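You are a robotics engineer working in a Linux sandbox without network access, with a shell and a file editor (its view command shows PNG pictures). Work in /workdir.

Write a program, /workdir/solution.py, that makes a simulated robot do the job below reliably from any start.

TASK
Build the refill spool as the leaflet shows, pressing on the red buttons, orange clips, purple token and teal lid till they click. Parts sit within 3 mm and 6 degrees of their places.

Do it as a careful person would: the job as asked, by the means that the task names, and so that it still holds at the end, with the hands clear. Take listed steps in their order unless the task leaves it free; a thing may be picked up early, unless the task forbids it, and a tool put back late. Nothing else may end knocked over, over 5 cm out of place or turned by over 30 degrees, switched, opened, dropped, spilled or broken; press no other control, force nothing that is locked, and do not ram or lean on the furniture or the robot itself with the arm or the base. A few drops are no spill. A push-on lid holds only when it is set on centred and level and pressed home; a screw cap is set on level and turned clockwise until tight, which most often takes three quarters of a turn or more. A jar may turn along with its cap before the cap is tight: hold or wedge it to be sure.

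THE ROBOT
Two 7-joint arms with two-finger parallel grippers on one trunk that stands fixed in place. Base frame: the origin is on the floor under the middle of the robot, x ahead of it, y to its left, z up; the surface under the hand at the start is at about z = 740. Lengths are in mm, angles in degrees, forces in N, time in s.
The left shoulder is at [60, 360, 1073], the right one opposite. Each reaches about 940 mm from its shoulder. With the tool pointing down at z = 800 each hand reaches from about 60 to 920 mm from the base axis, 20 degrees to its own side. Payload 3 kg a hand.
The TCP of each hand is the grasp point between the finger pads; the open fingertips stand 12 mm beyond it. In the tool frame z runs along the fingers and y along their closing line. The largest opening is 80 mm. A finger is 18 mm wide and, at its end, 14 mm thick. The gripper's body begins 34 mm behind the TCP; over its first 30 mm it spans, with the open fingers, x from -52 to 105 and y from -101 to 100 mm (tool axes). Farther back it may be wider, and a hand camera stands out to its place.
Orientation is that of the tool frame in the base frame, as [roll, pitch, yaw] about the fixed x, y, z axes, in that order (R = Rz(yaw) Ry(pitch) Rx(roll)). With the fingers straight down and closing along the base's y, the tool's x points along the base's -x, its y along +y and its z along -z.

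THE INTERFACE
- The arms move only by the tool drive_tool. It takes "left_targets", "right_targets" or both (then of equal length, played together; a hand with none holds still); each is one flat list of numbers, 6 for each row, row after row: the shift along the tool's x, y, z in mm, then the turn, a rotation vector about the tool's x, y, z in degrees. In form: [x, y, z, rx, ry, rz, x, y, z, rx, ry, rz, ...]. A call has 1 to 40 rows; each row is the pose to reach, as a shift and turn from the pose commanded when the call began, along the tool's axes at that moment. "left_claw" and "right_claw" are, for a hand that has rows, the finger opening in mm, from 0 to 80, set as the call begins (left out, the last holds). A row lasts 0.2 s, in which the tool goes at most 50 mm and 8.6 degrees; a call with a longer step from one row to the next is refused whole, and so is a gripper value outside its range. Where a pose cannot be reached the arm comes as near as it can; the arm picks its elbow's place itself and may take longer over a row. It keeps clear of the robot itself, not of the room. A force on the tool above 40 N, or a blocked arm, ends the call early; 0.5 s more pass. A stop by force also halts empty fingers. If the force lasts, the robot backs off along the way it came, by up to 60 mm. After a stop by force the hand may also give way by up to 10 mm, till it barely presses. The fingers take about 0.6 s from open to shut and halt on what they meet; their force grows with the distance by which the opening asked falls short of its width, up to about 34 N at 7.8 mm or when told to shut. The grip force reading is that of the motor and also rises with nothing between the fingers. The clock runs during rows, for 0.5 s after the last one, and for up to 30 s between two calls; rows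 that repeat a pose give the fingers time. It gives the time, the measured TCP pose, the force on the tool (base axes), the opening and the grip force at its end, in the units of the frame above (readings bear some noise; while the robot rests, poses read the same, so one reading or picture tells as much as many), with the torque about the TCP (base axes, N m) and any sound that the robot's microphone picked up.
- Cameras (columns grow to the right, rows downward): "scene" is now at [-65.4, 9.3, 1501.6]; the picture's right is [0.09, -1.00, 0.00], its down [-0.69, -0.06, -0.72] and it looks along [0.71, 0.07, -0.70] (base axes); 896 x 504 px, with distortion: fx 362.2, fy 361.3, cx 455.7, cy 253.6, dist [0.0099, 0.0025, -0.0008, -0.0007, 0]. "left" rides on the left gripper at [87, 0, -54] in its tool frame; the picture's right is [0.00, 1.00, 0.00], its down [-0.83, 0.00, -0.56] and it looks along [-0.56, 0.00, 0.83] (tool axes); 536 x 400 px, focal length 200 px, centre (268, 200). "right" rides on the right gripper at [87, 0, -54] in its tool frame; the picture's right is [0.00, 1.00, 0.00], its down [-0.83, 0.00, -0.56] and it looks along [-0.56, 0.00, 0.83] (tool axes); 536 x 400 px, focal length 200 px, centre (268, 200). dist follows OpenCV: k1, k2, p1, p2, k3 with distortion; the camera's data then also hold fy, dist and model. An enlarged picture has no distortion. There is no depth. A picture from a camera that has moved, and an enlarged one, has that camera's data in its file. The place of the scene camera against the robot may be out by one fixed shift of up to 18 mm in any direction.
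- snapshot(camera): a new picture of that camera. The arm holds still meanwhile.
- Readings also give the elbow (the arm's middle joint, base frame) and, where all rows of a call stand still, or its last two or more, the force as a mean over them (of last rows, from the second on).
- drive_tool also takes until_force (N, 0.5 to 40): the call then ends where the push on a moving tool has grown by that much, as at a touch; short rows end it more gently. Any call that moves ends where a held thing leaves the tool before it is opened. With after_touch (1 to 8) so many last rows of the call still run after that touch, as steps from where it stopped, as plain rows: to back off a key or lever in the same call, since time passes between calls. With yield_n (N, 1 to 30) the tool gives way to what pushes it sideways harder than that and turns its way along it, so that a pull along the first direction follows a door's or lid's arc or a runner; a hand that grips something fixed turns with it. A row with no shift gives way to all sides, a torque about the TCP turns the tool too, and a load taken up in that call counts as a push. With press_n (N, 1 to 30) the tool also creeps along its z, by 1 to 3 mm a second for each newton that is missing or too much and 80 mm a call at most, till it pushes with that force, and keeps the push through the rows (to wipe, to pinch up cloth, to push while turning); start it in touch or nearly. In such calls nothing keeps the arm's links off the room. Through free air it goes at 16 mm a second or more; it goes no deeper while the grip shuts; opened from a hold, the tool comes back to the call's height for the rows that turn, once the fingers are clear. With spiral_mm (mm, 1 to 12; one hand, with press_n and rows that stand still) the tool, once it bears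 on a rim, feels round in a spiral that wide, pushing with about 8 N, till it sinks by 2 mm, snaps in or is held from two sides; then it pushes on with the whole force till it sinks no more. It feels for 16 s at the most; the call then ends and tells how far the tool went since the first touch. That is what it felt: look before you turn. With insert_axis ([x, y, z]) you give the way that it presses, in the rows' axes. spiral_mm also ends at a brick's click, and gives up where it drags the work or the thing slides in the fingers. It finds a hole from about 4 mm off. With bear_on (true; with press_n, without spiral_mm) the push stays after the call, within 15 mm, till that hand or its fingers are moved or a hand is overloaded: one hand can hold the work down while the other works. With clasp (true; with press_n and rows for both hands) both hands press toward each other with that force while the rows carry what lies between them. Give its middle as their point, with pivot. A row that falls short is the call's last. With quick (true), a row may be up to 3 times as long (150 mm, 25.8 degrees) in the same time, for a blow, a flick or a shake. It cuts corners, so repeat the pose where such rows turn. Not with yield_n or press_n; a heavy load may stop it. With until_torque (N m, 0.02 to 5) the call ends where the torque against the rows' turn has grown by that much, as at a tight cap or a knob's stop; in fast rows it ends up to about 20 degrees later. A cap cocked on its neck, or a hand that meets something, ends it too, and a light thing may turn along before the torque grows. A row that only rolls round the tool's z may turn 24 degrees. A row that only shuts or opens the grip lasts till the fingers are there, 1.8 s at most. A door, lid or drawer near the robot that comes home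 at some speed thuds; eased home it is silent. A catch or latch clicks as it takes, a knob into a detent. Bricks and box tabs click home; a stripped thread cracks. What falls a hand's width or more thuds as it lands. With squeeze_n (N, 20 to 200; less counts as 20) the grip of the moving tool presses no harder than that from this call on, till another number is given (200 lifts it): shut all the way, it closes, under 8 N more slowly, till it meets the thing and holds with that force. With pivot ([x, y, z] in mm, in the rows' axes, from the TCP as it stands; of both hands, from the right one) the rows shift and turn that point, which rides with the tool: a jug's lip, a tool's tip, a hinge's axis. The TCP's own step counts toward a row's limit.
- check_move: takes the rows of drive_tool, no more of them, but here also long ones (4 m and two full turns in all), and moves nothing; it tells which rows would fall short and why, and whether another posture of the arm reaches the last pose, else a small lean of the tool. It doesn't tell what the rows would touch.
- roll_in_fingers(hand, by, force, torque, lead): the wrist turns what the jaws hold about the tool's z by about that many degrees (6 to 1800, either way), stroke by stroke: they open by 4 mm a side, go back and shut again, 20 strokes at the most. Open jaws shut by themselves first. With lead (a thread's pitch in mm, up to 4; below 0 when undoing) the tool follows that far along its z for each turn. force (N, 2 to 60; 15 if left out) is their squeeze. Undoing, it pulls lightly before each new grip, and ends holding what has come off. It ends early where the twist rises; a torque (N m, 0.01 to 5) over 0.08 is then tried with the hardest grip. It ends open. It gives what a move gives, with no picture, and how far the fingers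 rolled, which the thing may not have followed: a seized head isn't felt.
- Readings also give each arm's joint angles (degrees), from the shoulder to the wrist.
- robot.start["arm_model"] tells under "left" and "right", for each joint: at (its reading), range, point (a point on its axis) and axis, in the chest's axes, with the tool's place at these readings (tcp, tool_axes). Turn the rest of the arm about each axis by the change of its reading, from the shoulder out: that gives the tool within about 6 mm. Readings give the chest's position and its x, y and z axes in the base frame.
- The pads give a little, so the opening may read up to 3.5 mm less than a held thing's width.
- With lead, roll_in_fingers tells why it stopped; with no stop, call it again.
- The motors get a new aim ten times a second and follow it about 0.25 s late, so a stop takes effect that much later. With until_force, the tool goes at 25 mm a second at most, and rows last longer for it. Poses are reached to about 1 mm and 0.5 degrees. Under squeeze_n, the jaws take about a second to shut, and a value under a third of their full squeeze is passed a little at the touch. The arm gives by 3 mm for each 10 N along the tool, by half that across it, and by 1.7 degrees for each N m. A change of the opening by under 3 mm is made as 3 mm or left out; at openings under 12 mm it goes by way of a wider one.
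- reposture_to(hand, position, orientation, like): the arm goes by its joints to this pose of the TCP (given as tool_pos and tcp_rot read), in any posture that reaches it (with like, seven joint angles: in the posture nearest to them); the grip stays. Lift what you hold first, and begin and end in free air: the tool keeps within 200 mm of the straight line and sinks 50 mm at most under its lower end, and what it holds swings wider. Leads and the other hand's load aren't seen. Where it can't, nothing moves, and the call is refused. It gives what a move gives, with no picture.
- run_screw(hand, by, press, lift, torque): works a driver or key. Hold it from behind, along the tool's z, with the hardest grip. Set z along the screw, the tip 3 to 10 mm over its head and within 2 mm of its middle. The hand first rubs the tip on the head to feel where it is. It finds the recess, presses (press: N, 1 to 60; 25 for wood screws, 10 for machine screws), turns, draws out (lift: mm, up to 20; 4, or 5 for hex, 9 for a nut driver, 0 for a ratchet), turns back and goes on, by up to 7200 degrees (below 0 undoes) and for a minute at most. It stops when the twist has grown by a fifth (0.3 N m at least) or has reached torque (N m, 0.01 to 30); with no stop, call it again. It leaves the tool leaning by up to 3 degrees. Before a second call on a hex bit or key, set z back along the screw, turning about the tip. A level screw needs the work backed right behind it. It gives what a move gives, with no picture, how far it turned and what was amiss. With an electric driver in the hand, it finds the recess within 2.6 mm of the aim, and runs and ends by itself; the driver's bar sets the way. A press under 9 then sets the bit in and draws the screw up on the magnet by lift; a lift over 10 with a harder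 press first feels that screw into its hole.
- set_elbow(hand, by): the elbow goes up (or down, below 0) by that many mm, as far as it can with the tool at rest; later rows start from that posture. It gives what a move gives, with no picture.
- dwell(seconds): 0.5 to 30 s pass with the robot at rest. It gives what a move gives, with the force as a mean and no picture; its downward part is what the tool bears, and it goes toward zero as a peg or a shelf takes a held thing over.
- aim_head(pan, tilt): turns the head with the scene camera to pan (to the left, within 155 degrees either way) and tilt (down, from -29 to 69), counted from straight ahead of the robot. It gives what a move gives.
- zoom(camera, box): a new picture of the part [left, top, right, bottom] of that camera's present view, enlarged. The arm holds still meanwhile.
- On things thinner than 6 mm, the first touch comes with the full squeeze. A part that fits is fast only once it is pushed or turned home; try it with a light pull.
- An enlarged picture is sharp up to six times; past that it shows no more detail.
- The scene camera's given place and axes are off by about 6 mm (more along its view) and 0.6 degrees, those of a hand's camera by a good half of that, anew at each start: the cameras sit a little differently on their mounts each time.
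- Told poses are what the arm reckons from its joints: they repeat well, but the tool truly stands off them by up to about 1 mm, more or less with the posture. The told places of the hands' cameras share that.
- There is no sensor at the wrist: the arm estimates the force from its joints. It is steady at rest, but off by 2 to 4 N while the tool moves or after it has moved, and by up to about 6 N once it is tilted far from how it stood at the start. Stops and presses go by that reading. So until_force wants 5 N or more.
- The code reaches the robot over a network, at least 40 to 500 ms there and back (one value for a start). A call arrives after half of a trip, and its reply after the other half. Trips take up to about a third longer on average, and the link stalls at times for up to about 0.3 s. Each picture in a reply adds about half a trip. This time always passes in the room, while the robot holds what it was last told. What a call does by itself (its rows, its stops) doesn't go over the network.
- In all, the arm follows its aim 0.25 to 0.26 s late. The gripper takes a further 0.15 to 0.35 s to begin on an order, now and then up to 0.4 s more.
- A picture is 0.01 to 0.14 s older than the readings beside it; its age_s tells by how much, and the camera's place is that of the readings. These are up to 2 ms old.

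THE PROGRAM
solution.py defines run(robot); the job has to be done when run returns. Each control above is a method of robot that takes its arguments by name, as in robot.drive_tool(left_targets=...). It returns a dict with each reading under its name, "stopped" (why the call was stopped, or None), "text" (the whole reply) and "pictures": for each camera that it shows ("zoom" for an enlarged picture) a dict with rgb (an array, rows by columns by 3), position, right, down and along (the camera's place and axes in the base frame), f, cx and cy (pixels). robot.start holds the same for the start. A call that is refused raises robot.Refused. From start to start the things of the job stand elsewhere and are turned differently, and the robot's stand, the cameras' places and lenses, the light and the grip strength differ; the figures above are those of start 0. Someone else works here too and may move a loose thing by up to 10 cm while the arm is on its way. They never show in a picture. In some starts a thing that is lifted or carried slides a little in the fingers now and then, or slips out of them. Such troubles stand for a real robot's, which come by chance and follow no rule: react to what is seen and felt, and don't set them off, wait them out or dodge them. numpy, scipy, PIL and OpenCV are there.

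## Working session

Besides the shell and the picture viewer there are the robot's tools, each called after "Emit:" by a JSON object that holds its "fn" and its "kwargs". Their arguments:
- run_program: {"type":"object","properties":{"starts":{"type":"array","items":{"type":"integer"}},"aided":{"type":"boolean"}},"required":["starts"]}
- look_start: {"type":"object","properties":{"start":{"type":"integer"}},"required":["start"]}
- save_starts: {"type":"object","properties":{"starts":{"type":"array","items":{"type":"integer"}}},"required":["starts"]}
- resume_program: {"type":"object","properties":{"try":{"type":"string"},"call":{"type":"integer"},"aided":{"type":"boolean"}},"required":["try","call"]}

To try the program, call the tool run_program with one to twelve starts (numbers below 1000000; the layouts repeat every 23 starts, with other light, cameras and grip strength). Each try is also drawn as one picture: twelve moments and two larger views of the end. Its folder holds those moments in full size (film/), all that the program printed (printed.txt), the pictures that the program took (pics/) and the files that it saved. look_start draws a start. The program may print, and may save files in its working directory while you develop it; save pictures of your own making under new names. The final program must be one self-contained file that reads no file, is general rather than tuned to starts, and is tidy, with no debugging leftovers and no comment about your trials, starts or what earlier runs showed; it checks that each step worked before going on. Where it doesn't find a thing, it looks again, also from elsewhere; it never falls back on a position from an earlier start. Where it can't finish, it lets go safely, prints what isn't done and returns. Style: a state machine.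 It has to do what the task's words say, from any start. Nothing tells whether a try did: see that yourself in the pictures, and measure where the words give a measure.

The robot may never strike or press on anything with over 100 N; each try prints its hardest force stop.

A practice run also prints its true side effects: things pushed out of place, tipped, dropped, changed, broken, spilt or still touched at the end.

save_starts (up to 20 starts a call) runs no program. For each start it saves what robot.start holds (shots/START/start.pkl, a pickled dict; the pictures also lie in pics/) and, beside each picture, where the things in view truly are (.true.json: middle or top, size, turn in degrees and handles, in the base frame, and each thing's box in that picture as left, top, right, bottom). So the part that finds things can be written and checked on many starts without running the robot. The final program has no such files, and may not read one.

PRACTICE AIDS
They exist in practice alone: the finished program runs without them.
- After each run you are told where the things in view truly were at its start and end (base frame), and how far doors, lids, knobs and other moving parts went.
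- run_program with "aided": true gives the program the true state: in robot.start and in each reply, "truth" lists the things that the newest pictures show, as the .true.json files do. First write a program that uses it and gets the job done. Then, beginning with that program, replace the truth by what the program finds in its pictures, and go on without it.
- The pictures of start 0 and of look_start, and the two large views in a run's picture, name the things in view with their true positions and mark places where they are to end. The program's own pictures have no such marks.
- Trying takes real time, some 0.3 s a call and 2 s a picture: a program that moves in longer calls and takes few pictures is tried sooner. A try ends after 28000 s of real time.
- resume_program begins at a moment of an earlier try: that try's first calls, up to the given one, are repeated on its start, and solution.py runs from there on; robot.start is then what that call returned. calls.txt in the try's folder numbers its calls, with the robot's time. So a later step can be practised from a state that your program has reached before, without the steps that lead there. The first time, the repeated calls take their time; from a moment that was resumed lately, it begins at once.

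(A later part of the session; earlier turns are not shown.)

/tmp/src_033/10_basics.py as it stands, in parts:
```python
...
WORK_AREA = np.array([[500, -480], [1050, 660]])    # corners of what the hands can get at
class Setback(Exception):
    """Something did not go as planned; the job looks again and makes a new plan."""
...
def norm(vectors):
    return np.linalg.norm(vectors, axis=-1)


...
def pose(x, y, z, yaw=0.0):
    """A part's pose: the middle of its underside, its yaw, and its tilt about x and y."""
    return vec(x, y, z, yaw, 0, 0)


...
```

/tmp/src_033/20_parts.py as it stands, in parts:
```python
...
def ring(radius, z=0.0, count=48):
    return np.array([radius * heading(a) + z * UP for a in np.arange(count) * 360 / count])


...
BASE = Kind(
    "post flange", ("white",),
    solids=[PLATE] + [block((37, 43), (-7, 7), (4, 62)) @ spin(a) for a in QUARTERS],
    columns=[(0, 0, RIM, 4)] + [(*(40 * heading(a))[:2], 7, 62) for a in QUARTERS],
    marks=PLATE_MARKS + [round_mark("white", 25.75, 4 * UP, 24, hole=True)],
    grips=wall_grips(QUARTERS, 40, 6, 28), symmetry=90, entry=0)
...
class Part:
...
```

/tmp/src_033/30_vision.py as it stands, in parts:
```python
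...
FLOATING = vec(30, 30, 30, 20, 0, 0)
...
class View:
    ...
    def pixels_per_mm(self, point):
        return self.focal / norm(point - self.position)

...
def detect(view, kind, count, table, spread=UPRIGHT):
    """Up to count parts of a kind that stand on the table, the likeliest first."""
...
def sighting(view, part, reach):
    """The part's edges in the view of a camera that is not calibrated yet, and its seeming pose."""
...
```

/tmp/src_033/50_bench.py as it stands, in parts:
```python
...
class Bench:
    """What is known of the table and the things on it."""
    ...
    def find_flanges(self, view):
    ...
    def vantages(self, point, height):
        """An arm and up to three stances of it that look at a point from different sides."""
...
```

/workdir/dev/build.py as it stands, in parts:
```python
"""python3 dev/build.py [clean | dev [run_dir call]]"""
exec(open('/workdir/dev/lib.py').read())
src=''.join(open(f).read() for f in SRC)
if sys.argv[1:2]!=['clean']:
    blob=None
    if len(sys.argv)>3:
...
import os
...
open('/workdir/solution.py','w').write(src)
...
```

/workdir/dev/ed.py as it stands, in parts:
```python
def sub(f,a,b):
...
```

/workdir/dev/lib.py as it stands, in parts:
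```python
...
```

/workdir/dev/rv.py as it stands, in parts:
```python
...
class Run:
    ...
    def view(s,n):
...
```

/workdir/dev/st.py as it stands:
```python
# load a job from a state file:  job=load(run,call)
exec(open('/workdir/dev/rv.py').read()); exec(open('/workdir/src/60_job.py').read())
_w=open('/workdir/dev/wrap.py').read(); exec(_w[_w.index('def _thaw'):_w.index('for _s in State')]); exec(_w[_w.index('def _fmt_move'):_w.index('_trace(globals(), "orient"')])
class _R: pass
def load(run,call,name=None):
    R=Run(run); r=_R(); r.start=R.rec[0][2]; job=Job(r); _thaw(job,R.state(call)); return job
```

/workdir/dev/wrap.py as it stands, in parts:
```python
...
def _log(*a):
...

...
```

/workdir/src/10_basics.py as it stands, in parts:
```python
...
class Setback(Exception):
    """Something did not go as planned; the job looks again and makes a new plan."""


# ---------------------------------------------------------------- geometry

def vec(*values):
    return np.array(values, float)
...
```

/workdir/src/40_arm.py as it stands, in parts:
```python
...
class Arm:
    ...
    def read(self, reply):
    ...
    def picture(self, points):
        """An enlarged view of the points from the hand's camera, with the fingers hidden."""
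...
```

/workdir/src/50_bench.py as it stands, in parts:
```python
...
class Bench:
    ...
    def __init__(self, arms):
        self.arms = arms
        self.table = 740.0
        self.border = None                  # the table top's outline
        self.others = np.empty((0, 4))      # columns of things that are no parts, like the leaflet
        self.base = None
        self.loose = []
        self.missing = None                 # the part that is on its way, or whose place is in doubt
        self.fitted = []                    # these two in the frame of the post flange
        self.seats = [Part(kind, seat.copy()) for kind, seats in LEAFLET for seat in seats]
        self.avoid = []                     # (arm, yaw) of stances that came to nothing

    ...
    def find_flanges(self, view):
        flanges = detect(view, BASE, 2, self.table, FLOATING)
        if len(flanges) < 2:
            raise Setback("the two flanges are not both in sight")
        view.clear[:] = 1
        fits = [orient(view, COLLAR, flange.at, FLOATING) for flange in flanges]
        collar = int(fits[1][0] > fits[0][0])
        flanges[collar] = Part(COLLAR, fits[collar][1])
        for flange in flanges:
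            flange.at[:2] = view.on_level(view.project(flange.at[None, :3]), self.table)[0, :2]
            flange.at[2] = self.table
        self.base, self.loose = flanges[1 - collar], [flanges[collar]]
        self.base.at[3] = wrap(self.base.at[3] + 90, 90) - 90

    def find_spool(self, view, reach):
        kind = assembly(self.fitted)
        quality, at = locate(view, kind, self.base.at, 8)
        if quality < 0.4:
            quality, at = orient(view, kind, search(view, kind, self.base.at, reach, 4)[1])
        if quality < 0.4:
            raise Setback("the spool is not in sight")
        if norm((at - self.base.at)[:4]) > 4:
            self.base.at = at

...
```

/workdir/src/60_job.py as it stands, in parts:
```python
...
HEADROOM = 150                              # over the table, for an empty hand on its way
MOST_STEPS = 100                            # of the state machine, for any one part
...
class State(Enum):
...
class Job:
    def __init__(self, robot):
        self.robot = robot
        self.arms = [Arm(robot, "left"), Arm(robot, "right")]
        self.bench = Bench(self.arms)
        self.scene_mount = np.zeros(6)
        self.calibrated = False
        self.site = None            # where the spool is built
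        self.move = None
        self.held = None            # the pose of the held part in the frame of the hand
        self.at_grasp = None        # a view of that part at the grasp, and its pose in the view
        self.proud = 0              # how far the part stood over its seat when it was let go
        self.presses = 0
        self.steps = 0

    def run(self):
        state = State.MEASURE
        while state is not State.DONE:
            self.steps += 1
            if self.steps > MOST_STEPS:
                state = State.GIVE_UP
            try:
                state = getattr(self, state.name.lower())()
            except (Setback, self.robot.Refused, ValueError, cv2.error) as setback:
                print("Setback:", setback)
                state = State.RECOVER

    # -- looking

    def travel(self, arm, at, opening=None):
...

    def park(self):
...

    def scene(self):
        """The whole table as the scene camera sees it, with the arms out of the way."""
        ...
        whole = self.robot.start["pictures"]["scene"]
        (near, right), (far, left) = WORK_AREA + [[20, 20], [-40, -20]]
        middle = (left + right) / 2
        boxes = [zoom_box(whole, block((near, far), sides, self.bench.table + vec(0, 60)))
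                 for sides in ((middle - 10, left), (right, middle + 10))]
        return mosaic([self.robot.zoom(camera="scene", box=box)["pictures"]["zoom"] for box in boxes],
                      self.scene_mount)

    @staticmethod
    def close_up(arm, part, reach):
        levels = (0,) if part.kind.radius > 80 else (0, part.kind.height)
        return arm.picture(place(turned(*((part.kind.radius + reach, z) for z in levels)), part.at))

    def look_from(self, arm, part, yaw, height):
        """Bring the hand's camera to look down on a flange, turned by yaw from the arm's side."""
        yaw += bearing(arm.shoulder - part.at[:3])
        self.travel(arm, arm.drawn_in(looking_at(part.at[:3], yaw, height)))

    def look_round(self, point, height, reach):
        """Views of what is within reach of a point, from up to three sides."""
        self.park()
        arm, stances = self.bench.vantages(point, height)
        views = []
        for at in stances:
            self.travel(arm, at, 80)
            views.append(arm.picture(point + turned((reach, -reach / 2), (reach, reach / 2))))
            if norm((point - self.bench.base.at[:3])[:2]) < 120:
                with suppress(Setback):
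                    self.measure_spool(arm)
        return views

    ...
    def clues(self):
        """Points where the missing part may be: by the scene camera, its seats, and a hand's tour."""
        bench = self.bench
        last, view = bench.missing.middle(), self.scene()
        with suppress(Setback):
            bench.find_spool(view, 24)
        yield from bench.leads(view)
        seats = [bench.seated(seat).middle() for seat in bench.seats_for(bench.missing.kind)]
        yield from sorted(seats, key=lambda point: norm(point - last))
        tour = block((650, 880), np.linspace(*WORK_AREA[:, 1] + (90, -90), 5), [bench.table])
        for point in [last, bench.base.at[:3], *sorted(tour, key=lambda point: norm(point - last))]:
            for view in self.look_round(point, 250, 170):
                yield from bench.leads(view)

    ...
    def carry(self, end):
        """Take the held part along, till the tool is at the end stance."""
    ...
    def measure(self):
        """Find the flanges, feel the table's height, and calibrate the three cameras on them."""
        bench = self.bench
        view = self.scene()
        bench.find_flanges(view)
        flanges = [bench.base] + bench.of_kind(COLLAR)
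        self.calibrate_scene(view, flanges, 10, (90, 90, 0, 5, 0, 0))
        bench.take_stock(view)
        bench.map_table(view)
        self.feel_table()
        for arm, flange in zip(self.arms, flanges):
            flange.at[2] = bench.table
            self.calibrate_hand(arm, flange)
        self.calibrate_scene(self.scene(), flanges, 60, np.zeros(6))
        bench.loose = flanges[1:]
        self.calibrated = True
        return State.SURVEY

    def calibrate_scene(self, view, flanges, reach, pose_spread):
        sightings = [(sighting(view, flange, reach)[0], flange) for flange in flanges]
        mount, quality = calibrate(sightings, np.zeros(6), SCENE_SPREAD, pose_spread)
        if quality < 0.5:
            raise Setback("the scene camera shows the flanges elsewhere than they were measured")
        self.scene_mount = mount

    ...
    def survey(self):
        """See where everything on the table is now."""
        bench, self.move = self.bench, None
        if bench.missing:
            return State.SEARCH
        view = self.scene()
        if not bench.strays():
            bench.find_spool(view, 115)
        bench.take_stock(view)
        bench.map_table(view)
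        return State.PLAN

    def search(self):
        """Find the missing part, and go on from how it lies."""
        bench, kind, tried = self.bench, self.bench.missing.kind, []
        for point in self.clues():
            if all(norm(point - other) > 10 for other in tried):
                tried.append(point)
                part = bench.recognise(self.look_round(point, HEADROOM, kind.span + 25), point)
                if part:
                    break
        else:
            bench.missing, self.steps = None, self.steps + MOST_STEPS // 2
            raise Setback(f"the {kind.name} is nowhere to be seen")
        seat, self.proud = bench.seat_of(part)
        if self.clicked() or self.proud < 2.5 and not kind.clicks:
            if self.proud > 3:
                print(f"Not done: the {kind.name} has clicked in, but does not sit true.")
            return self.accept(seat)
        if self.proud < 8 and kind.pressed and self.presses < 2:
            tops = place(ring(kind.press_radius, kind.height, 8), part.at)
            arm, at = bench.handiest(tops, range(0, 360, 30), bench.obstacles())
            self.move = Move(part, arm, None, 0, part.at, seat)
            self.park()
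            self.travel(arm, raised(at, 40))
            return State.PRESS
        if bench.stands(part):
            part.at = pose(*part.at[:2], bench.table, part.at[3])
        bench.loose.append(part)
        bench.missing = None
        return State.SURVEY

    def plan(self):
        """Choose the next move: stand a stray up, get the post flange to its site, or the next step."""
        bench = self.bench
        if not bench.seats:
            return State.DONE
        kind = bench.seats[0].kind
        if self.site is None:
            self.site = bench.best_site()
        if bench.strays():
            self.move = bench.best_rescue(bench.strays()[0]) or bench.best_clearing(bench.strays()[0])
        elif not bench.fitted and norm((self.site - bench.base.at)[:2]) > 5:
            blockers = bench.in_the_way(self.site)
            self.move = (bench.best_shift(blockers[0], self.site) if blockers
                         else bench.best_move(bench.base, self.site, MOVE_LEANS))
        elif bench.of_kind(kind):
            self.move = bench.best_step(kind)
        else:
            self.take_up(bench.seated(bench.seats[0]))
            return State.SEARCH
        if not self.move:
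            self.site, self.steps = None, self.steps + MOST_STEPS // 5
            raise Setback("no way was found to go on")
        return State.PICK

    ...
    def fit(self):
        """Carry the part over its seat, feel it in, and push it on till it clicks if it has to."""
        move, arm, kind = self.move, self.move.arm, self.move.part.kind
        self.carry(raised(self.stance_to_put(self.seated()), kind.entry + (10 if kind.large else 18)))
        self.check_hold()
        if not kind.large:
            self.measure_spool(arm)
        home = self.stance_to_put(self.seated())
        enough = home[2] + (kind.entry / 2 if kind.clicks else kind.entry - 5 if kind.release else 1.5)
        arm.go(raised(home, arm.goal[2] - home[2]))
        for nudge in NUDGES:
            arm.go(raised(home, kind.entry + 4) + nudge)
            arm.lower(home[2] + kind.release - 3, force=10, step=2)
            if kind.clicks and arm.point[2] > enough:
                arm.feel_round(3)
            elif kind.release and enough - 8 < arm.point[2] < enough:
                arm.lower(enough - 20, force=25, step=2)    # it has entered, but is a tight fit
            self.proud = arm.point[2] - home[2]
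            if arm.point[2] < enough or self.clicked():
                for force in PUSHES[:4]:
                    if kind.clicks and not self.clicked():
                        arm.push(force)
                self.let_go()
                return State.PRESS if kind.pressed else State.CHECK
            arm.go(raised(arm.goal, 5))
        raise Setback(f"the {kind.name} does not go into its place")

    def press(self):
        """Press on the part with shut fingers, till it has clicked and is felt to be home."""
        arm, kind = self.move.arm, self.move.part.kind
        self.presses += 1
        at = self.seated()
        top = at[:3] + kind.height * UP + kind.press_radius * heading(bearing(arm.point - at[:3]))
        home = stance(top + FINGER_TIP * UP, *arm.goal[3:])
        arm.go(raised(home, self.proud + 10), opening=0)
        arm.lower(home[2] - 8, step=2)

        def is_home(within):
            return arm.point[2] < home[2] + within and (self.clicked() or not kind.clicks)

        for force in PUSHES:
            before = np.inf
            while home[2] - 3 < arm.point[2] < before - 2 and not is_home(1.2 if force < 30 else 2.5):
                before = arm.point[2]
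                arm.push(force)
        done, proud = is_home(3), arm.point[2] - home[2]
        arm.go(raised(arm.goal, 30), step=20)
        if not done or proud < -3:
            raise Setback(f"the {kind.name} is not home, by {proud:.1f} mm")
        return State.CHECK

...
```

```bash
cd /workdir && cat > /tmp/e10.py <<'EOF'
exec(open('/workdir/dev/ed.py').read())
sub('j','''        move, arm, kind = self.move, self.move.arm, self.move.part.kind
        self.carry(''','''        arm, kind = self.move.arm, self.move.part.kind
        self.carry(''')
sub('b','''makes a new plan."""
''','''makes a new plan."""


class Impasse(Setback):
    """A setback that another look will seldom cure; the job gives up after a few of them."""
''')
sub('B','''        self.base = None
''','''        self.base = Part(BASE, pose(*WORK_AREA.mean(0), self.table))
''')
sub('B','''        flanges = detect(view, BASE, 2, self.table, FLOATING)
        if len(flanges) < 2:
            raise Setback("the two flanges are not both in sight")
        view.clear[:] = 1
''','''        """Take the two flanges' places from a view. Tells whether it shows them both."""
        clear = view.clear.copy()
        flanges = detect(view, BASE, 2, self.table, FLOATING)
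        view.clear = clear
        if len(flanges) < 2:
            return False
''')
sub('B','''90, 90) - 90

    def find_spool(self, view, reach):
''','''90, 90) - 90
        return True

    def find_spool(self, view, reach=115):
        """Follow the spool if it has moved. Tells whether the view shows it."""
''')
sub('B','''        if quality < 0.4:
            raise Setback("the spool is not in sight")
        if norm((at - self.base.at)[:4]) > 4:
            self.base.at = at
''','''        if quality >= 0.4 and norm((at - self.base.at)[:4]) > 4:
            self.base.at = at
        return quality >= 0.4
''')
sub('j','''                print("Setback:", setback)
''','''                print("Setback:", setback)
                if isinstance(setback, Impasse):
                    self.steps += MOST_STEPS // 4
''')
sub('j','''    @staticmethod
    def close_up''','''    def find(self, finder, view, name):
        """Have a finder look at the scene view or, failing that, at a hand's views from above."""
        if finder(view):
            return
        middle = self.bench.base.at[:3]
        arm, stances = self.bench.vantages(middle, 2 * HEADROOM)
        for at in stances:
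            self.travel(arm, at, 80)
            if finder(arm.picture(middle + ring(300))):
                self.park()
                return
        raise Impasse(f"the {name} can't be found")

    @staticmethod
    def close_up''')
sub('j','''        with suppress(Setback):
            bench.find_spool(view, 24)
''','''        bench.find_spool(view, 24)
''')
sub('j','''        bench.find_flanges(view)
''','''        self.find(bench.find_flanges, view, "flanges")
''')
sub('j','self.calibrate_scene(view, flanges, 10, (90, 90, 0, 5, 0, 0))','self.calibrate_scene(view, flanges, (90, 90, 0, 5, 0, 0))')
sub('j','self.calibrate_scene(self.scene(), flanges, 60, np.zeros(6))','self.calibrate_scene(self.scene(), flanges, np.zeros(6))')
sub('j','''flanges, reach, pose_spread):
        sightings = [(sighting(view, flange, reach)[0]''','''flanges, pose_spread):
        sightings = [(sighting(view, flange, 60)[0]''')
sub('j','''            bench.find_spool(view, 115)
''','''            self.find(bench.find_spool, view, "spool")
''')
sub('j','''            bench.missing, self.steps = None, self.steps + MOST_STEPS // 2
            raise Setback(f"the {kind.name} is nowhere''','''            bench.missing = None
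            raise Impasse(f"the {kind.name} is nowhere''')
sub('j','''            self.site, self.steps = None, self.steps + MOST_STEPS // 5
            raise Setback("no way''','''            self.site = None
            raise Impasse("no way''')
EOF
python3 /tmp/e10.py; cat > dev/x_blind.py <<'EOF'

# experiment: the scene camera finds neither the flanges nor, now and then, the spool; stop after one stave
_ff, _fs, _plan = Bench.find_flanges, Bench.find_spool, Job.plan
def _is_scene(view): return view.position[2] > 1400
def _blind_flanges(b, view):
    if _is_scene(view): return False
    r = _ff(b, view); _log("HAND flanges", r, b.base.at, [p.at for p in b.loose], view.pixels_per_mm(b.base.at[:3])); return r
def _blind_spool(b, view, reach=115):
    if _is_scene(view): return False
    was = b.base.at.copy(); b.base.at = was + pose(50, -60, 0, 20)
    r = _fs(b, view, reach); _log("HAND spool", r, b.base.at - was)
    if not r: b.base.at = was
    return r
def _short_plan(job):
    return State.DONE if job.bench.fitted else _plan(job)
Bench.find_flanges, Bench.find_spool, Job.plan = _blind_flanges, _blind_spool, _short_plan
EOF
X=dev/x_blind.py python3 dev/build.py dev; OMP_NUM_THREADS=1 python3 dev/t_flange.py 0
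```

```text
built 2057 lines
dz 0.0 50 runs; failed [] 
  mean [-2.73 -1.79 -0.06] sd [11.5   8.29  0.47] max [67.11 57.54  1.56] 
  worst [12.79 12.83 12.87 13.22 16.52 45.54 58.49 67.11] 
  few [] t 11.0
```

Emit:
{"fn": "run_program", "kwargs": {"starts": [161,164,168], "aided": true}}

```text
start 161: the program ran to its end; ended at 293 s after 136 calls; force stops 0; side effects: none; picture: runs/036_start161/film.png
truly, at the start (base frame, mm): post flange middle [796.0, 93.0, 771.0], turned -66.0 degrees; hub stave middle [725.0, 250.0, 763.0], turned -71.0 degrees; hub stave middle [658.0, 315.0, 763.0], turned -89.0 degrees; hub stave middle [637.0, 257.0, 763.0], turned -97.0 degrees; hub stave middle [689.0, 406.0, 763.0], turned -74.0 degrees; refill coil middle [877.0, 330.0, 762.0], turned -92.0 degrees; collar flange middle [768.0, -143.0, 748.0], turned -79.0 degrees; drier sleeve middle [697.0, 506.0, 771.0], turned -104.0 degrees; silica gel cartridge middle [752.0, 348.0, 766.0], turned -80.0 degrees; lock button middle [629.0, 82.0, 746.0], turned -85.0 degrees; lock button middle [582.0, 109.0, 746.0], turned -96.0 degrees; lock button middle [621.0, -55.0, 746.0], turned -130.0 degrees; lock button middle [639.0, 3.0, 746.0], turned -60.0 degrees; vented lid middle [910.0, -300.0, 746.0], turned -74.0 degrees; strand clip middle [603.0, -215.0, 746.0], turned -81.0 degrees; strand clip middle [608.0, -255.0, 746.0], turned -99.0 degrees
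truly, at the end (base frame, mm): post flange middle [711.0, 61.0, 771.0], turned -66.0 degrees; hub stave middle [725.0, 250.0, 763.0], turned -71.0 degrees; hub stave middle [658.0, 315.0, 763.0], turned -89.0 degrees; hub stave middle [678.0, 46.0, 767.0], turned -156.0 degrees; hub stave middle [689.0, 406.0, 763.0], turned -74.0 degrees; refill coil middle [877.0, 330.0, 762.0], turned -92.0 degrees; collar flange middle [768.0, -143.0, 748.0], turned -79.0 degrees; drier sleeve middle [697.0, 506.0, 771.0], turned -104.0 degrees; silica gel cartridge middle [752.0, 348.0, 766.0], turned -80.0 degrees; lock button middle [606.0, 150.0, 746.0], turned -85.0 degrees; lock button middle [582.0, 109.0, 746.0], turned -96.0 degrees; lock button middle [621.0, -55.0, 746.0], turned -130.0 degrees; lock button middle [590.0, -16.0, 746.0], turned -60.0 degrees; vented lid middle [910.0, -300.0, 746.0], turned -74.0 degrees; strand clip middle [603.0, -215.0, 746.0], turned -81.0 degrees; strand clip middle [608.0, -255.0, 746.0], turned -99.0 degrees
fitted 1 of 16

start 164: the program ran to its end; ended at 211 s after 96 calls; force stops 0; side effects: none; picture: runs/036_start164/film.png
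truly, at the start (base frame, mm): post flange middle [793.0, 67.0, 771.0], turned -86.0 degrees; hub stave middle [666.0, 225.0, 763.0], turned -91.0 degrees; hub stave middle [713.0, 349.0, 763.0], turned -54.0 degrees; hub stave middle [602.0, 372.0, 763.0], turned -101.0 degrees; hub stave middle [678.0, 439.0, 763.0], turned -104.0 degrees; refill coil middle [849.0, 291.0, 762.0], turned -85.0 degrees; collar flange middle [819.0, -141.0, 748.0], turned -88.0 degrees; drier sleeve middle [802.0, 517.0, 771.0], turned -68.0 degrees; silica gel cartridge middle [892.0, 490.0, 766.0], turned -100.0 degrees; lock button middle [600.0, 136.0, 746.0], turned -82.0 degrees; lock button middle [590.0, -28.0, 746.0], turned -92.0 degrees; lock button middle [677.0, -163.0, 746.0], turned -116.0 degrees; lock button middle [623.0, -45.0, 746.0], turned -61.0 degrees; vented lid middle [923.0, -296.0, 746.0], turned -88.0 degrees; strand clip middle [701.0, -270.0, 746.0], turned -99.0 degrees; strand clip middle [658.0, -287.0, 746.0], turned -82.0 degrees
truly, at the end (base frame, mm): post flange middle [725.0, 45.0, 771.0], turned -56.0 degrees; hub stave middle [666.0, 225.0, 763.0], turned -91.0 degrees; hub stave middle [713.0, 349.0, 763.0], turned -54.0 degrees; hub stave middle [602.0, 372.0, 763.0], turned -101.0 degrees; hub stave middle [695.0, 25.0, 767.0], turned -147.0 degrees; refill coil middle [849.0, 291.0, 762.0], turned -85.0 degrees; collar flange middle [819.0, -141.0, 748.0], turned -88.0 degrees; drier sleeve middle [802.0, 517.0, 771.0], turned -68.0 degrees; silica gel cartridge middle [892.0, 490.0, 766.0], turned -100.0 degrees; lock button middle [600.0, 136.0, 746.0], turned -82.0 degrees; lock button middle [590.0, -28.0, 746.0], turned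 -92.0 degrees; lock button middle [677.0, -163.0, 746.0], turned -116.0 degrees; lock button middle [623.0, -45.0, 746.0], turned -61.0 degrees; vented lid middle [923.0, -296.0, 746.0], turned -88.0 degrees; strand clip middle [701.0, -270.0, 746.0], turned -99.0 degrees; strand clip middle [658.0, -287.0, 746.0], turned -82.0 degrees
fitted 1 of 16

start 168: the program ran to its end; ended at 264 s after 121 calls; force stops 0; side effects: none; picture: runs/036_start168/film.png
truly, at the start (base frame, mm): post flange middle [822.0, 107.0, 771.0], turned -95.0 degrees; hub stave middle [649.0, 184.0, 763.0], turned -97.0 degrees; hub stave middle [669.0, 254.0, 763.0], turned -109.0 degrees; hub stave middle [613.0, 360.0, 763.0], turned -77.0 degrees; hub stave middle [627.0, 434.0, 763.0], turned -61.0 degrees; refill coil middle [811.0, 330.0, 762.0], turned -108.0 degrees; collar flange middle [829.0, -122.0, 748.0], turned -96.0 degrees; drier sleeve middle [773.0, 510.0, 771.0], turned -80.0 degrees; silica gel cartridge middle [852.0, 509.0, 766.0], turned -106.0 degrees; lock button middle [613.0, 92.0, 746.0], turned -70.0 degrees; lock button middle [584.0, 13.0, 746.0], turned -59.0 degrees; lock button middle [635.0, 25.0, 746.0], turned -55.0 degrees; lock button middle [697.0, -111.0, 746.0], turned -94.0 degrees; vented lid middle [873.0, -300.0, 746.0], turned -88.0 degrees; strand clip middle [698.0, -255.0, 746.0], turned -52.0 degrees; strand clip middle [661.0, -162.0, 746.0], turned -54.0 degrees
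truly, at the end (base frame, mm): post flange middle [725.0, 44.0, 771.0], turned -65.0 degrees; hub stave middle [649.0, 184.0, 763.0], turned -97.0 degrees; hub stave middle [692.0, 28.0, 767.0], turned -155.0 degrees; hub stave middle [613.0, 360.0, 763.0], turned -77.0 degrees; hub stave middle [627.0, 434.0, 763.0], turned -61.0 degrees; refill coil middle [811.0, 330.0, 762.0], turned -108.0 degrees; collar flange middle [829.0, -122.0, 748.0], turned -96.0 degrees; drier sleeve middle [773.0, 510.0, 771.0], turned -80.0 degrees; silica gel cartridge middle [852.0, 509.0, 766.0], turned -106.0 degrees; lock button middle [613.0, 92.0, 746.0], turned -70.0 degrees; lock button middle [584.0, 13.0, 746.0], turned -59.0 degrees; lock button middle [605.0, -30.0, 746.0], turned -55.0 degrees; lock button middle [697.0, -111.0, 746.0], turned -94.0 degrees; vented lid middle [873.0, -300.0, 746.0], turned -88.0 degrees; strand clip middle [698.0, -255.0, 746.0], turned -52.0 degrees; strand clip middle [661.0, -162.0, 746.0], turned -54.0 degrees
fitted 1 of 16
```

```bash
cd /workdir && grep -h "HAND\|SETBACK\|^END" runs/036_*/log.txt | cut -c1-200
```

```text
HAND flanges True [796.46  93.42 740.   -65.61   0.     0.  ] [array([ 769.06, -140.48,  740.  ,  280.88,    0.  ,    0.  ])] 0.7678738162149744
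HAND spool True [0.25 0.54 0.   0.06 0.   0.  ]
HAND spool True [-0.05 -0.13  0.   -0.05  0.    0.  ]
HAND spool True [-0.03 -0.01  0.   -0.01  0.    0.  ]
HAND spool True [0.7  1.03 0.   0.2  0.   0.  ]
HAND spool True [0.19 0.73 0.   0.25 0.   0.  ]
END t 293.4 cpu 30.196467694
HAND flanges True [793.02  63.19 740.   -85.8    0.     0.  ] [array([ 818.88, -146.88,  740.  ,  272.08,    0.  ,    0.  ])] 0.744284202210519
HAND spool True [-0.6  -0.2   0.   -0.03  0.    0.  ]
HAND spool True [-0.59 -0.13  0.   -0.06  0.    0.  ]
HAND spool True [-0.51  0.42  0.   -0.07  0.    0.  ]
END t 210.9 cpu 26.481143131
HAND flanges True [824.   106.6  740.   -95.46   0.     0.  ] [array([ 829.11, -123.86,  740.  ,  263.08,    0.  ,    0.  ])] 0.7888158849561488
HAND spool True [0.01 0.41 0.   0.06 0.   0.  ]
HAND spool True [-0.05 -0.08  0.   -0.06  0.    0.  ]
HAND spool True [ 0.43  0.93  0.   -0.03  0.    0.  ]
HAND spool True [ 0.38  0.75  0.   -0.08  0.    0.  ]
END t 263.6 cpu 26.928902992
```

```bash
cd /workdir && python3 dev/build.py clean && wc -l solution.py && awk 'length>104' solution.py | head && python3 -m py_compile solution.py && (python3 -m pyflakes solution.py 2>&1 | head) ; grep -n "open(\|pickle\|truth\|DEBUG\|log(" solution.py | head; ls runs | tail -5
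```

```text
built 1934 lines
1933 solution.py
python3.13: No module named pyflakes
035_start148
035_start149
036_start161
036_start164
036_start168
```

```bash
cd /workdir && sed -n 1,420p solution.py
```

```text
"""Build the refill spool as its leaflet shows.

A state machine takes the parts in the leaflet's order. Each part is found with the
scene camera, measured with a hand camera, carried to the spool, felt into its place,
pressed where it has to click, and checked. Lengths are in mm, angles in degrees.
"""
from contextlib import suppress
from copy import copy
from dataclasses import dataclass, field, replace
from enum import Enum, auto
from itertools import product

import cv2
import numpy as np
from scipy.spatial.transform import Rotation

UP = np.array([0.0, 0.0, 1.0])
WORK_AREA = np.array([[500, -480], [1050, 660]])    # corners of what the hands can get at


class Setback(Exception):
    """Something did not go as planned; the job looks again and makes a new plan."""


class Impasse(Setback):
    """A setback that another look will seldom cure; the job gives up after a few of them."""


# ---------------------------------------------------------------- geometry

def vec(*values):
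    return np.array(values, float)


def norm(vectors):
    return np.linalg.norm(vectors, axis=-1)


def heading(angle):
    return vec(np.cos(np.radians(angle)), np.sin(np.radians(angle)), 0)


def bearing(vector):
    return np.degrees(np.arctan2(vector[1], vector[0]))


def wrap(angle, period=360):
    return (angle + period / 2) % period - period / 2


def spin(yaw):
    cos, sin, _ = heading(yaw)
    return np.array([[cos, -sin, 0], [sin, cos, 0], [0, 0, 1]])


def turn(rotvec):
    return cv2.Rodrigues(np.radians(np.asarray(rotvec, float)))[0]


def turn_between(first, second):
    return Rotation.from_matrix(first.T @ second).as_rotvec(degrees=True)


def pose(x, y, z, yaw=0.0):
    """A part's pose: the middle of its underside, its yaw, and its tilt about x and y."""
    return vec(x, y, z, yaw, 0, 0)


def attitude(at):
    return turn([at[4], at[5], 0]) @ spin(at[3])


def place(points, at):
    """Points of a part's own frame in the base frame."""
    return points @ attitude(at).T + at[:3]


def compose(at, relative):
    """A pose in the frame of an upright one, in the base frame."""
    tilt = spin(at[3])[:2, :2] @ relative[4:]
    return vec(*(at[:3] + spin(at[3]) @ relative[:3]), at[3] + relative[3], *tilt)


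def relative_to(at, other):
    return compose(pose(0, 0, 0, -at[3]), other - pose(*at[:3]))


def tool_axes(yaw, lean=0.0):
    """Fingers down, camera toward yaw; a lean swings the fingers toward the camera's side."""
    return spin(yaw) @ np.diag([1.0, -1.0, -1.0]) @ turn([0, lean, 0])


def adjust(misses, values, prior, spread, scale):
    """Robust least squares: the values, within about spread of prior, that miss the least."""
    free = np.flatnonzero(spread)
    pull = 1 / np.asarray(spread, float)[free] ** 2
    values = values.copy()
    for _ in range(4):
        miss = misses(values)
        slope = np.column_stack([(misses(values + step) - miss) * 1e3
                                 for step in np.eye(len(values))[free] / 1e3])
        weighted = slope.T / (scale ** 2 + miss ** 2)
        values[free] -= np.linalg.solve(weighted @ slope + np.diag(pull),
                                        weighted @ miss + pull * (values - prior)[free])
    return values


# ---------------------------------------------------------------- the parts

# Weights of red, green and blue under which an edge of that colour is a step of about 1.
TINTS = {
    "white": vec(1, 0, 0) / 60,
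    "dark": vec(0, 0, -1) / 30,
    "black": vec(-1, -1, -1) / 60,
    "red": vec(2, -1, -1) / 80,
    "orange": vec(1, 0, -1) / 40,
    "teal": vec(-1, 4, -3) / 90,
    "purple": vec(1, -2, 1) / 60,
}
QUARTERS = (0, 90, 180, 270)
DIAGONALS = (45, 135, 225, 315)
ALL_ROUND = tuple(range(0, 360, 15))


def ring(radius, z=0.0, count=48):
    return np.array([radius * heading(a) + z * UP for a in np.arange(count) * 360 / count])


def turned(*profile):
    return np.vstack([ring(radius, z) for radius, z in profile])


def block(xs, ys, zs):
    return np.array(list(product(xs, ys, zs)), float)


def tube(inner, outer, top):
    return [(x, y, 0.55 * (outer - inner), top) for x, y, _ in ring((inner + outer) / 2, 0, 32)]


def mark(tint, points, outward, facing=UP):
    """Rows of a point on an edge, the way that its tint falls, its face's normal, and the tint."""
    return np.hstack(np.broadcast_arrays(points, outward, facing, TINTS[tint]))


def round_mark(tint, radius, centre, count, hole=False, facing=UP):
    outward = ring(1, 0, count)
    return mark(tint, centre + radius * outward, -outward if hole else outward, facing)


def box_mark(tint, length, width, centre, yaw=0.0, hole=False):
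    outward = np.repeat(ring(1, 0, 4), 6, axis=0)
    along = np.cross(UP, outward) * np.tile(np.linspace(-0.75, 0.75, 6), 4)[:, None]
    points = (outward + along) * (length / 2, width / 2, 0)
    return mark(tint, points @ spin(yaw).T + centre, outward @ spin(yaw + 180 * hole).T)


@dataclass(frozen=True)
class Grip:
    """A way to hold a part, in its own frame; the fingers close square to yaw."""
    yaw: float
    width: float
    tips: float
    x: float = 0.0
    y: float = 0.0
    cost: float = 0.0


def wall_grips(angles, radius, width, tips):
    return [Grip(angle + side, width, tips, *(radius * heading(angle))[:2])
            for angle in angles for side in (-90, 90)]


@dataclass(eq=False)
class Kind:
    name: str
    colours: tuple
    solids: list              # convex pieces, as their corners
    columns: list             # (x, y, radius, top) of upright cylinders that cover it
    grips: list
    entry: float              # height over its seat at which it meets what guides it
    table_grips: list = None  # deeper or freer ones that serve only to move it about the table
    outline: str = None       # tint of its outline, where that is sharp
    marks: list = field(default_factory=list)
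    symmetry: float = 0       # turn after which it looks the same; 0 if it is round
    oblong: bool = False      # whether its outline shows how it is turned
    reversible: bool = False  # whether it is the same upside down
    release: float = 0        # height over its seat at which the fingers have to let go
    press_radius: float = 0   # how far from its middle the fingertips can press on it
    clicks: bool = False

    def __post_init__(self):
        self.corners = np.vstack(self.solids)
        self.middle = (self.corners.min(0) + self.corners.max(0)) / 2
        self.height = self.corners[:, 2].max()
        self.radius = norm(self.corners[:, :2]).max()
        self.large = self.radius > 50
        self.berth = 6 if self.height > 15 else 24      # room that it needs beside the spool
        self.grain = 6 if self.large else 3             # of the grid on which it is looked for
        self.pressed = self.clicks or self.release > 0
        self.span = norm(self.corners - self.middle).max()
        self.table_grips = self.table_grips or self.grips
        self.marks = np.vstack([np.empty((0, 12)), *self.marks])


def pin_hole(tint):
    return round_mark(tint, 3.3, 0.3 * UP, 24, hole=True, facing=-UP)


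def stave_piece(first, last):
    return np.array([radius * heading(angle) + (-40, 0, z) for radius in (33.3, 47.1)
                     for angle in np.linspace(first, last, 3) for z in (0, 45.8)])


RIM = 88                                                  # radius of the flanges
PLATE = turned((RIM, 0), (RIM, 4))
PLATE_MARKS = [round_mark("white", RIM, 3.3 * UP, 96)] + [
    round_mark("white", 6.2, 66 * heading(a) + 4 * UP, 16, hole=True) for a in DIAGONALS]
CLIP_FRAME = block((-7.55, 7.55), (-13.2, 13.2), [0])     # printed round a clip's seat
BETWEEN_PINS = [angle + off for angle in DIAGONALS for off in (0, -15, 15)]

BASE = Kind(
    "post flange", ("white",),
    solids=[PLATE] + [block((37, 43), (-7, 7), (4, 62)) @ spin(a) for a in QUARTERS],
    columns=[(0, 0, RIM, 4)] + [(*(40 * heading(a))[:2], 7, 62) for a in QUARTERS],
    marks=PLATE_MARKS + [round_mark("white", 25.75, 4 * UP, 24, hole=True)],
    grips=wall_grips(QUARTERS, 40, 6, 28), symmetry=90, entry=0)
STAVE = Kind(
    "hub stave", ("dark",), outline="dark",
    solids=[stave_piece(a, a + 13.9) for a in np.arange(5) * 13.9 - 34.75],
    columns=[(*(40 * heading(a) - (40, 0, 0))[:2], 7.5, 46) for a in range(-28, 29, 8)],
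    marks=[box_mark("black", 6.5, 14.7, 45.8 * UP)] * 2,
    grips=[Grip(side, 15, tips, -0.6, cost=cost)
           for side in (-90, 90) for tips, cost in ((24, 0), (33, 2))],
    symmetry=360, oblong=True, reversible=True, entry=58)
COIL = Kind(
    "refill coil", ("purple", "white"), outline="purple",
    solids=[turned((75.6, 0), (78.1, 2), (78.1, 42.4), (75.6, 44))], columns=[(0, 0, 78, 44)],
    marks=[round_mark("purple", 50.7, 43.6 * UP, 96, hole=True)] + [
        box_mark("white", 26, 9.2, 64 * heading(a) + 44 * UP, a)[np.r_[6:12, 18:24]]
        for a in DIAGONALS],
    grips=wall_grips(BETWEEN_PINS, 62.7, 30.5, 26),
    symmetry=90, reversible=True, entry=46, release=22, press_radius=63)
COLLAR = Kind(
    "collar flange", ("white",),
    solids=[PLATE, turned((29, 4), (29, 16))], columns=[(0, 0, RIM, 4)] + tube(24, 29, 16),
    marks=PLATE_MARKS + [
        round_mark("white", 3.4, 40 * heading(a) + 4 * UP, 8, hole=True) for a in QUARTERS] + [
        box_mark("orange", 15.1, 26.4, vec(x, 0, 4)) for x in (-73, 73)] + [
        box_mark("orange", 12, 23.3, vec(x, 0, 4), hole=True) for x in (-73, 73)] + [
        round_mark("white", 13.15, vec(0, -70, 4), 16, hole=True),
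        round_mark("white", 11.85, vec(0, -70, 4), 16)],
    grips=[Grip(a, 58, 6) for a in BETWEEN_PINS], table_grips=[Grip(a, 58, 6) for a in ALL_ROUND],
    symmetry=360, entry=12)
BUTTON = Kind(
    "lock button", ("red",), outline="red",
    solids=[turned((7.5, 0), (7.5, 11), (5.5, 13))], columns=[(0, 0, 7.5, 13)],
    marks=[pin_hole("red")],
    grips=[Grip(a, 15, 2.5) for a in ALL_ROUND], entry=8, clicks=True)
SLEEVE = Kind(
    "drier sleeve", ("teal",), outline="teal",
    solids=[turned((25.3, 0), (25.3, 52)), turned((28, 52), (28, 61.2), (27.3, 61.9))],
    columns=tube(22.5, 28, 62),
    grips=[Grip(a, 56, 54.5) for a in ALL_ROUND], table_grips=[Grip(a, 56, 46) for a in ALL_ROUND],
    entry=52)
CARTRIDGE = Kind(
    "silica gel cartridge", ("orange", "white"),
    solids=[turned((21.5, 0), (21.5, 41), (20.8, 41.7)), turned((7, 41), (7, 52), (6, 53))],
    columns=[(0, 0, 21.1, 41), (0, 0, 7, 53)],
    marks=[mark("orange", ring(21.3, 5, 64), -UP, ring(1, 0, 64)),
           mark("orange", ring(21.3, 36.2, 64), UP, ring(1, 0, 64)),
           round_mark("white", 21.2, 41.3 * UP, 32), round_mark("white", 6.1, 53 * UP, 16),
           round_mark("orange", 20, 0 * UP, 48, facing=-UP)],
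    grips=[Grip(a, 14, 43.5) for a in ALL_ROUND], table_grips=[Grip(a, 42, 22) for a in ALL_ROUND],
    entry=59, release=26)
LID = Kind(
    "vented lid", ("teal",), outline="teal",
    solids=[turned((21.5, 0), (21.5, 4)), turned((28, 4), (28, 12), (27, 13))],
    columns=[(0, 0, 28, 13)],
    marks=[round_mark("teal", 1.9, 9 * heading(a) + 13 * UP, 6, hole=True)
           for a in range(0, 360, 60)],
    grips=[Grip(a, 56, 5) for a in ALL_ROUND], table_grips=[Grip(a, 56, 2.5) for a in ALL_ROUND],
    symmetry=60, entry=4, clicks=True)
TOKEN = Kind(
    "purple token", ("purple",), outline="purple",
    solids=[turned((12.1, 0), (12.1, 8.2), (10.1, 10.2))], columns=[(0, 0, 12, 10)],
    marks=[pin_hole("purple")],
    grips=[Grip(a, 24, 2.5) for a in ALL_ROUND], entry=6, clicks=True)
CLIP = Kind(
    "strand clip", ("orange",), outline="red",
    solids=[block((-5.8, 5.8), (-11.8, 11.8), (0.2, 7))] + [
        block((-5.8, 5.8), (side, 11.8 * side), (6, 12.8)) for side in (-1, 1)],
    columns=[(0, y, 7.5, 13) for y in (-6, 0, 6)],
    marks=[pin_hole("red")] + [
        mark("red", block(np.linspace(-5, 5, 12), [side], [12.8]), vec(0, -side, 0))
        for side in (-1, 1)],
    grips=[Grip(a, 12 if a % 180 else 24, 2.5) for a in QUARTERS],
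    symmetry=180, oblong=True, entry=6, clicks=True)

# The leaflet's steps: each kind with its seats, in the frame of the post flange.
LEAFLET = [
    (STAVE, [pose(*(40 * heading(a))[:2], 4, a) for a in QUARTERS]),
    (COIL, [pose(0, 0, 4)]),
    (COLLAR, [pose(0, 0, 50)]),
    (BUTTON, [pose(*(40 * heading(a))[:2], 54) for a in QUARTERS]),
    (SLEEVE, [pose(0, 0, 14)]),
    (CARTRIDGE, [pose(0, 0, 17.5)]),
    (LID, [pose(0, 0, 72)]),
    (TOKEN, [pose(0, -70, 54)]),
    (CLIP, [pose(-73, 0, 54), pose(73, 0, 54)]),
]


@dataclass(eq=False)
class Part:
    kind: Kind
    at: np.ndarray

    def solids(self):
        return [place(solid, self.at) for solid in self.kind.solids]

    def middle(self):
        return place(self.kind.middle, self.at)

    def tilt(self):
        return abs(wrap(norm(self.at[4:])))

    def columns(self):
        if self.tilt() > 5:
            corners, middle = place(self.kind.corners, self.at), self.middle()[:2]
            return np.array([(*middle, norm(corners[:, :2] - middle).max(), corners[:, 2].max())])
        own = np.array(self.kind.columns, float)
        tops = place(own[:, [0, 1, 3]], self.at)
        return np.c_[tops[:, :2], own[:, 2], tops[:, 2]]

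    def level_grips(self, off_centre):
        """The grips that close along a level line, however the part lies or leans."""
        kind, axes = self.kind, attitude(self.at)
        leeway = 0.7 * kind.radius if kind.oblong else 7
        asides = np.linspace(-leeway, leeway, 7) if off_centre else [0]
        lines = [(heading(grip.yaw + 90), grip.width,
                  vec(grip.x, grip.y, grip.tips + 6) if kind.large else kind.middle)
                 for grip in kind.table_grips]
        if not kind.large:
            lines += [(line, np.ptp(kind.corners @ line), kind.middle)
                      for line in (UP, -UP, heading(90), heading(-90))]
        bottom = place(kind.corners, self.at)[:, 2].min()
        for (line, width, point), aside in product(lines, asides):
            slope, yaw = abs((axes @ line)[2]), bearing(axes @ line) - 90
            sink = min(6, place(point, self.at)[2] - bottom - 2)
            x, y, tips = point + (aside * heading(yaw) - sink * UP) @ axes
            if slope < 0.45:
                yield Grip(yaw - self.at[3], width, tips, x, y, 150 * slope ** 2 + abs(aside))


def assembly(fitted):
    """The post flange with the parts that are fitted to it, as one kind to look for."""
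    parts = [Part(BASE, pose(0, 0, 0))] + fitted
    kinds = [part.kind for part in parts]
    marks = [np.c_[place(part.kind.marks[:, :3], part.at),
                   part.kind.marks[:, 3:6] @ spin(part.at[3]).T, part.kind.marks[:, 6:]]
             for part in parts if part.kind in (BASE, COLLAR)]
    pins = [turned((3, 50), (3, 60.7), (1.7, 62))[::3] + 40 * heading(a) for a in QUARTERS]
    pins_stand_out = COIL in kinds and COLLAR not in kinds
    return Kind("spool", ("white",), solids=pins, outline="white" if pins_stand_out else None,
                columns=np.vstack([part.columns() for part in parts]), marks=marks,
                grips=[], entry=0, symmetry=360 if COLLAR in kinds else 90)


# ---------------------------------------------------------------- seeing

HUES = {"table": (213, 14), "red": (0, 11), "orange": (27, 14), "teal": (176, 18),
        "purple": (279, 26)}
# How far a fit may take each number of a pose from its guess.
UPRIGHT = vec(10, 10, 0, 20, 0, 0)
FLOATING = vec(30, 30, 30, 20, 0, 0)
TUMBLED = vec(30, 30, 30, 20, 20, 20)


def camera_axes(picture):
    axes = np.column_stack([picture["right"], picture["down"], picture["along"]])
    return Rotation.from_matrix(axes).as_matrix()


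class View:
    """A picture and its camera. Pixels that are known to show something else can be hidden."""

    def __init__(self, picture, mount):
        self.rgb = cv2.GaussianBlur(picture["rgb"].astype(np.float32), (0, 0), 0.9)
        self.focal, self.centre = picture["f"], vec(picture["cx"], picture["cy"]) - 0.5
        self.told = np.array(picture["position"], float), camera_axes(picture)
        self.clear = np.ones(self.rgb.shape[:2], np.uint8)
        self.screens = np.empty((0, 4))     # upright cylinders that may stand before a part
        self.masks = {}
        self.remount(mount)

    def remount(self, mount):
        """Shift and turn the camera off its told pose, along its own axes."""
        position, axes = self.told
        self.position, self.axes = position + axes @ mount[:3], axes @ turn(mount[3:6])

    def reframe(self, origin, axes):
        """From now on, take points in another frame."""
        self.position, self.axes = (self.position - origin) @ axes, axes.T @ self.axes

    def project(self, points):
        seen = (points - self.position) @ self.axes
        return self.focal * seen[..., :2] / np.maximum(seen[..., 2:], 5) + self.centre

    def on_level(self, pixels, z):
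        rays = np.c_[(pixels - self.centre) / self.focal, np.ones(len(pixels))] @ self.axes.T
        return self.position + rays * ((z - self.position[2]) / np.minimum(rays[:, 2:], -1e-3))

    def pixels_per_mm(self, point):
        return self.focal / norm(point - self.position)

    def paint(self, image, solid, value, margin):
        hull = cv2.convexHull(np.round(self.project(solid)).astype(np.int32))
        cv2.fillConvexPoly(image, hull, value)
        cv2.polylines(image, [hull], True, value, 2 * margin + 1)
```

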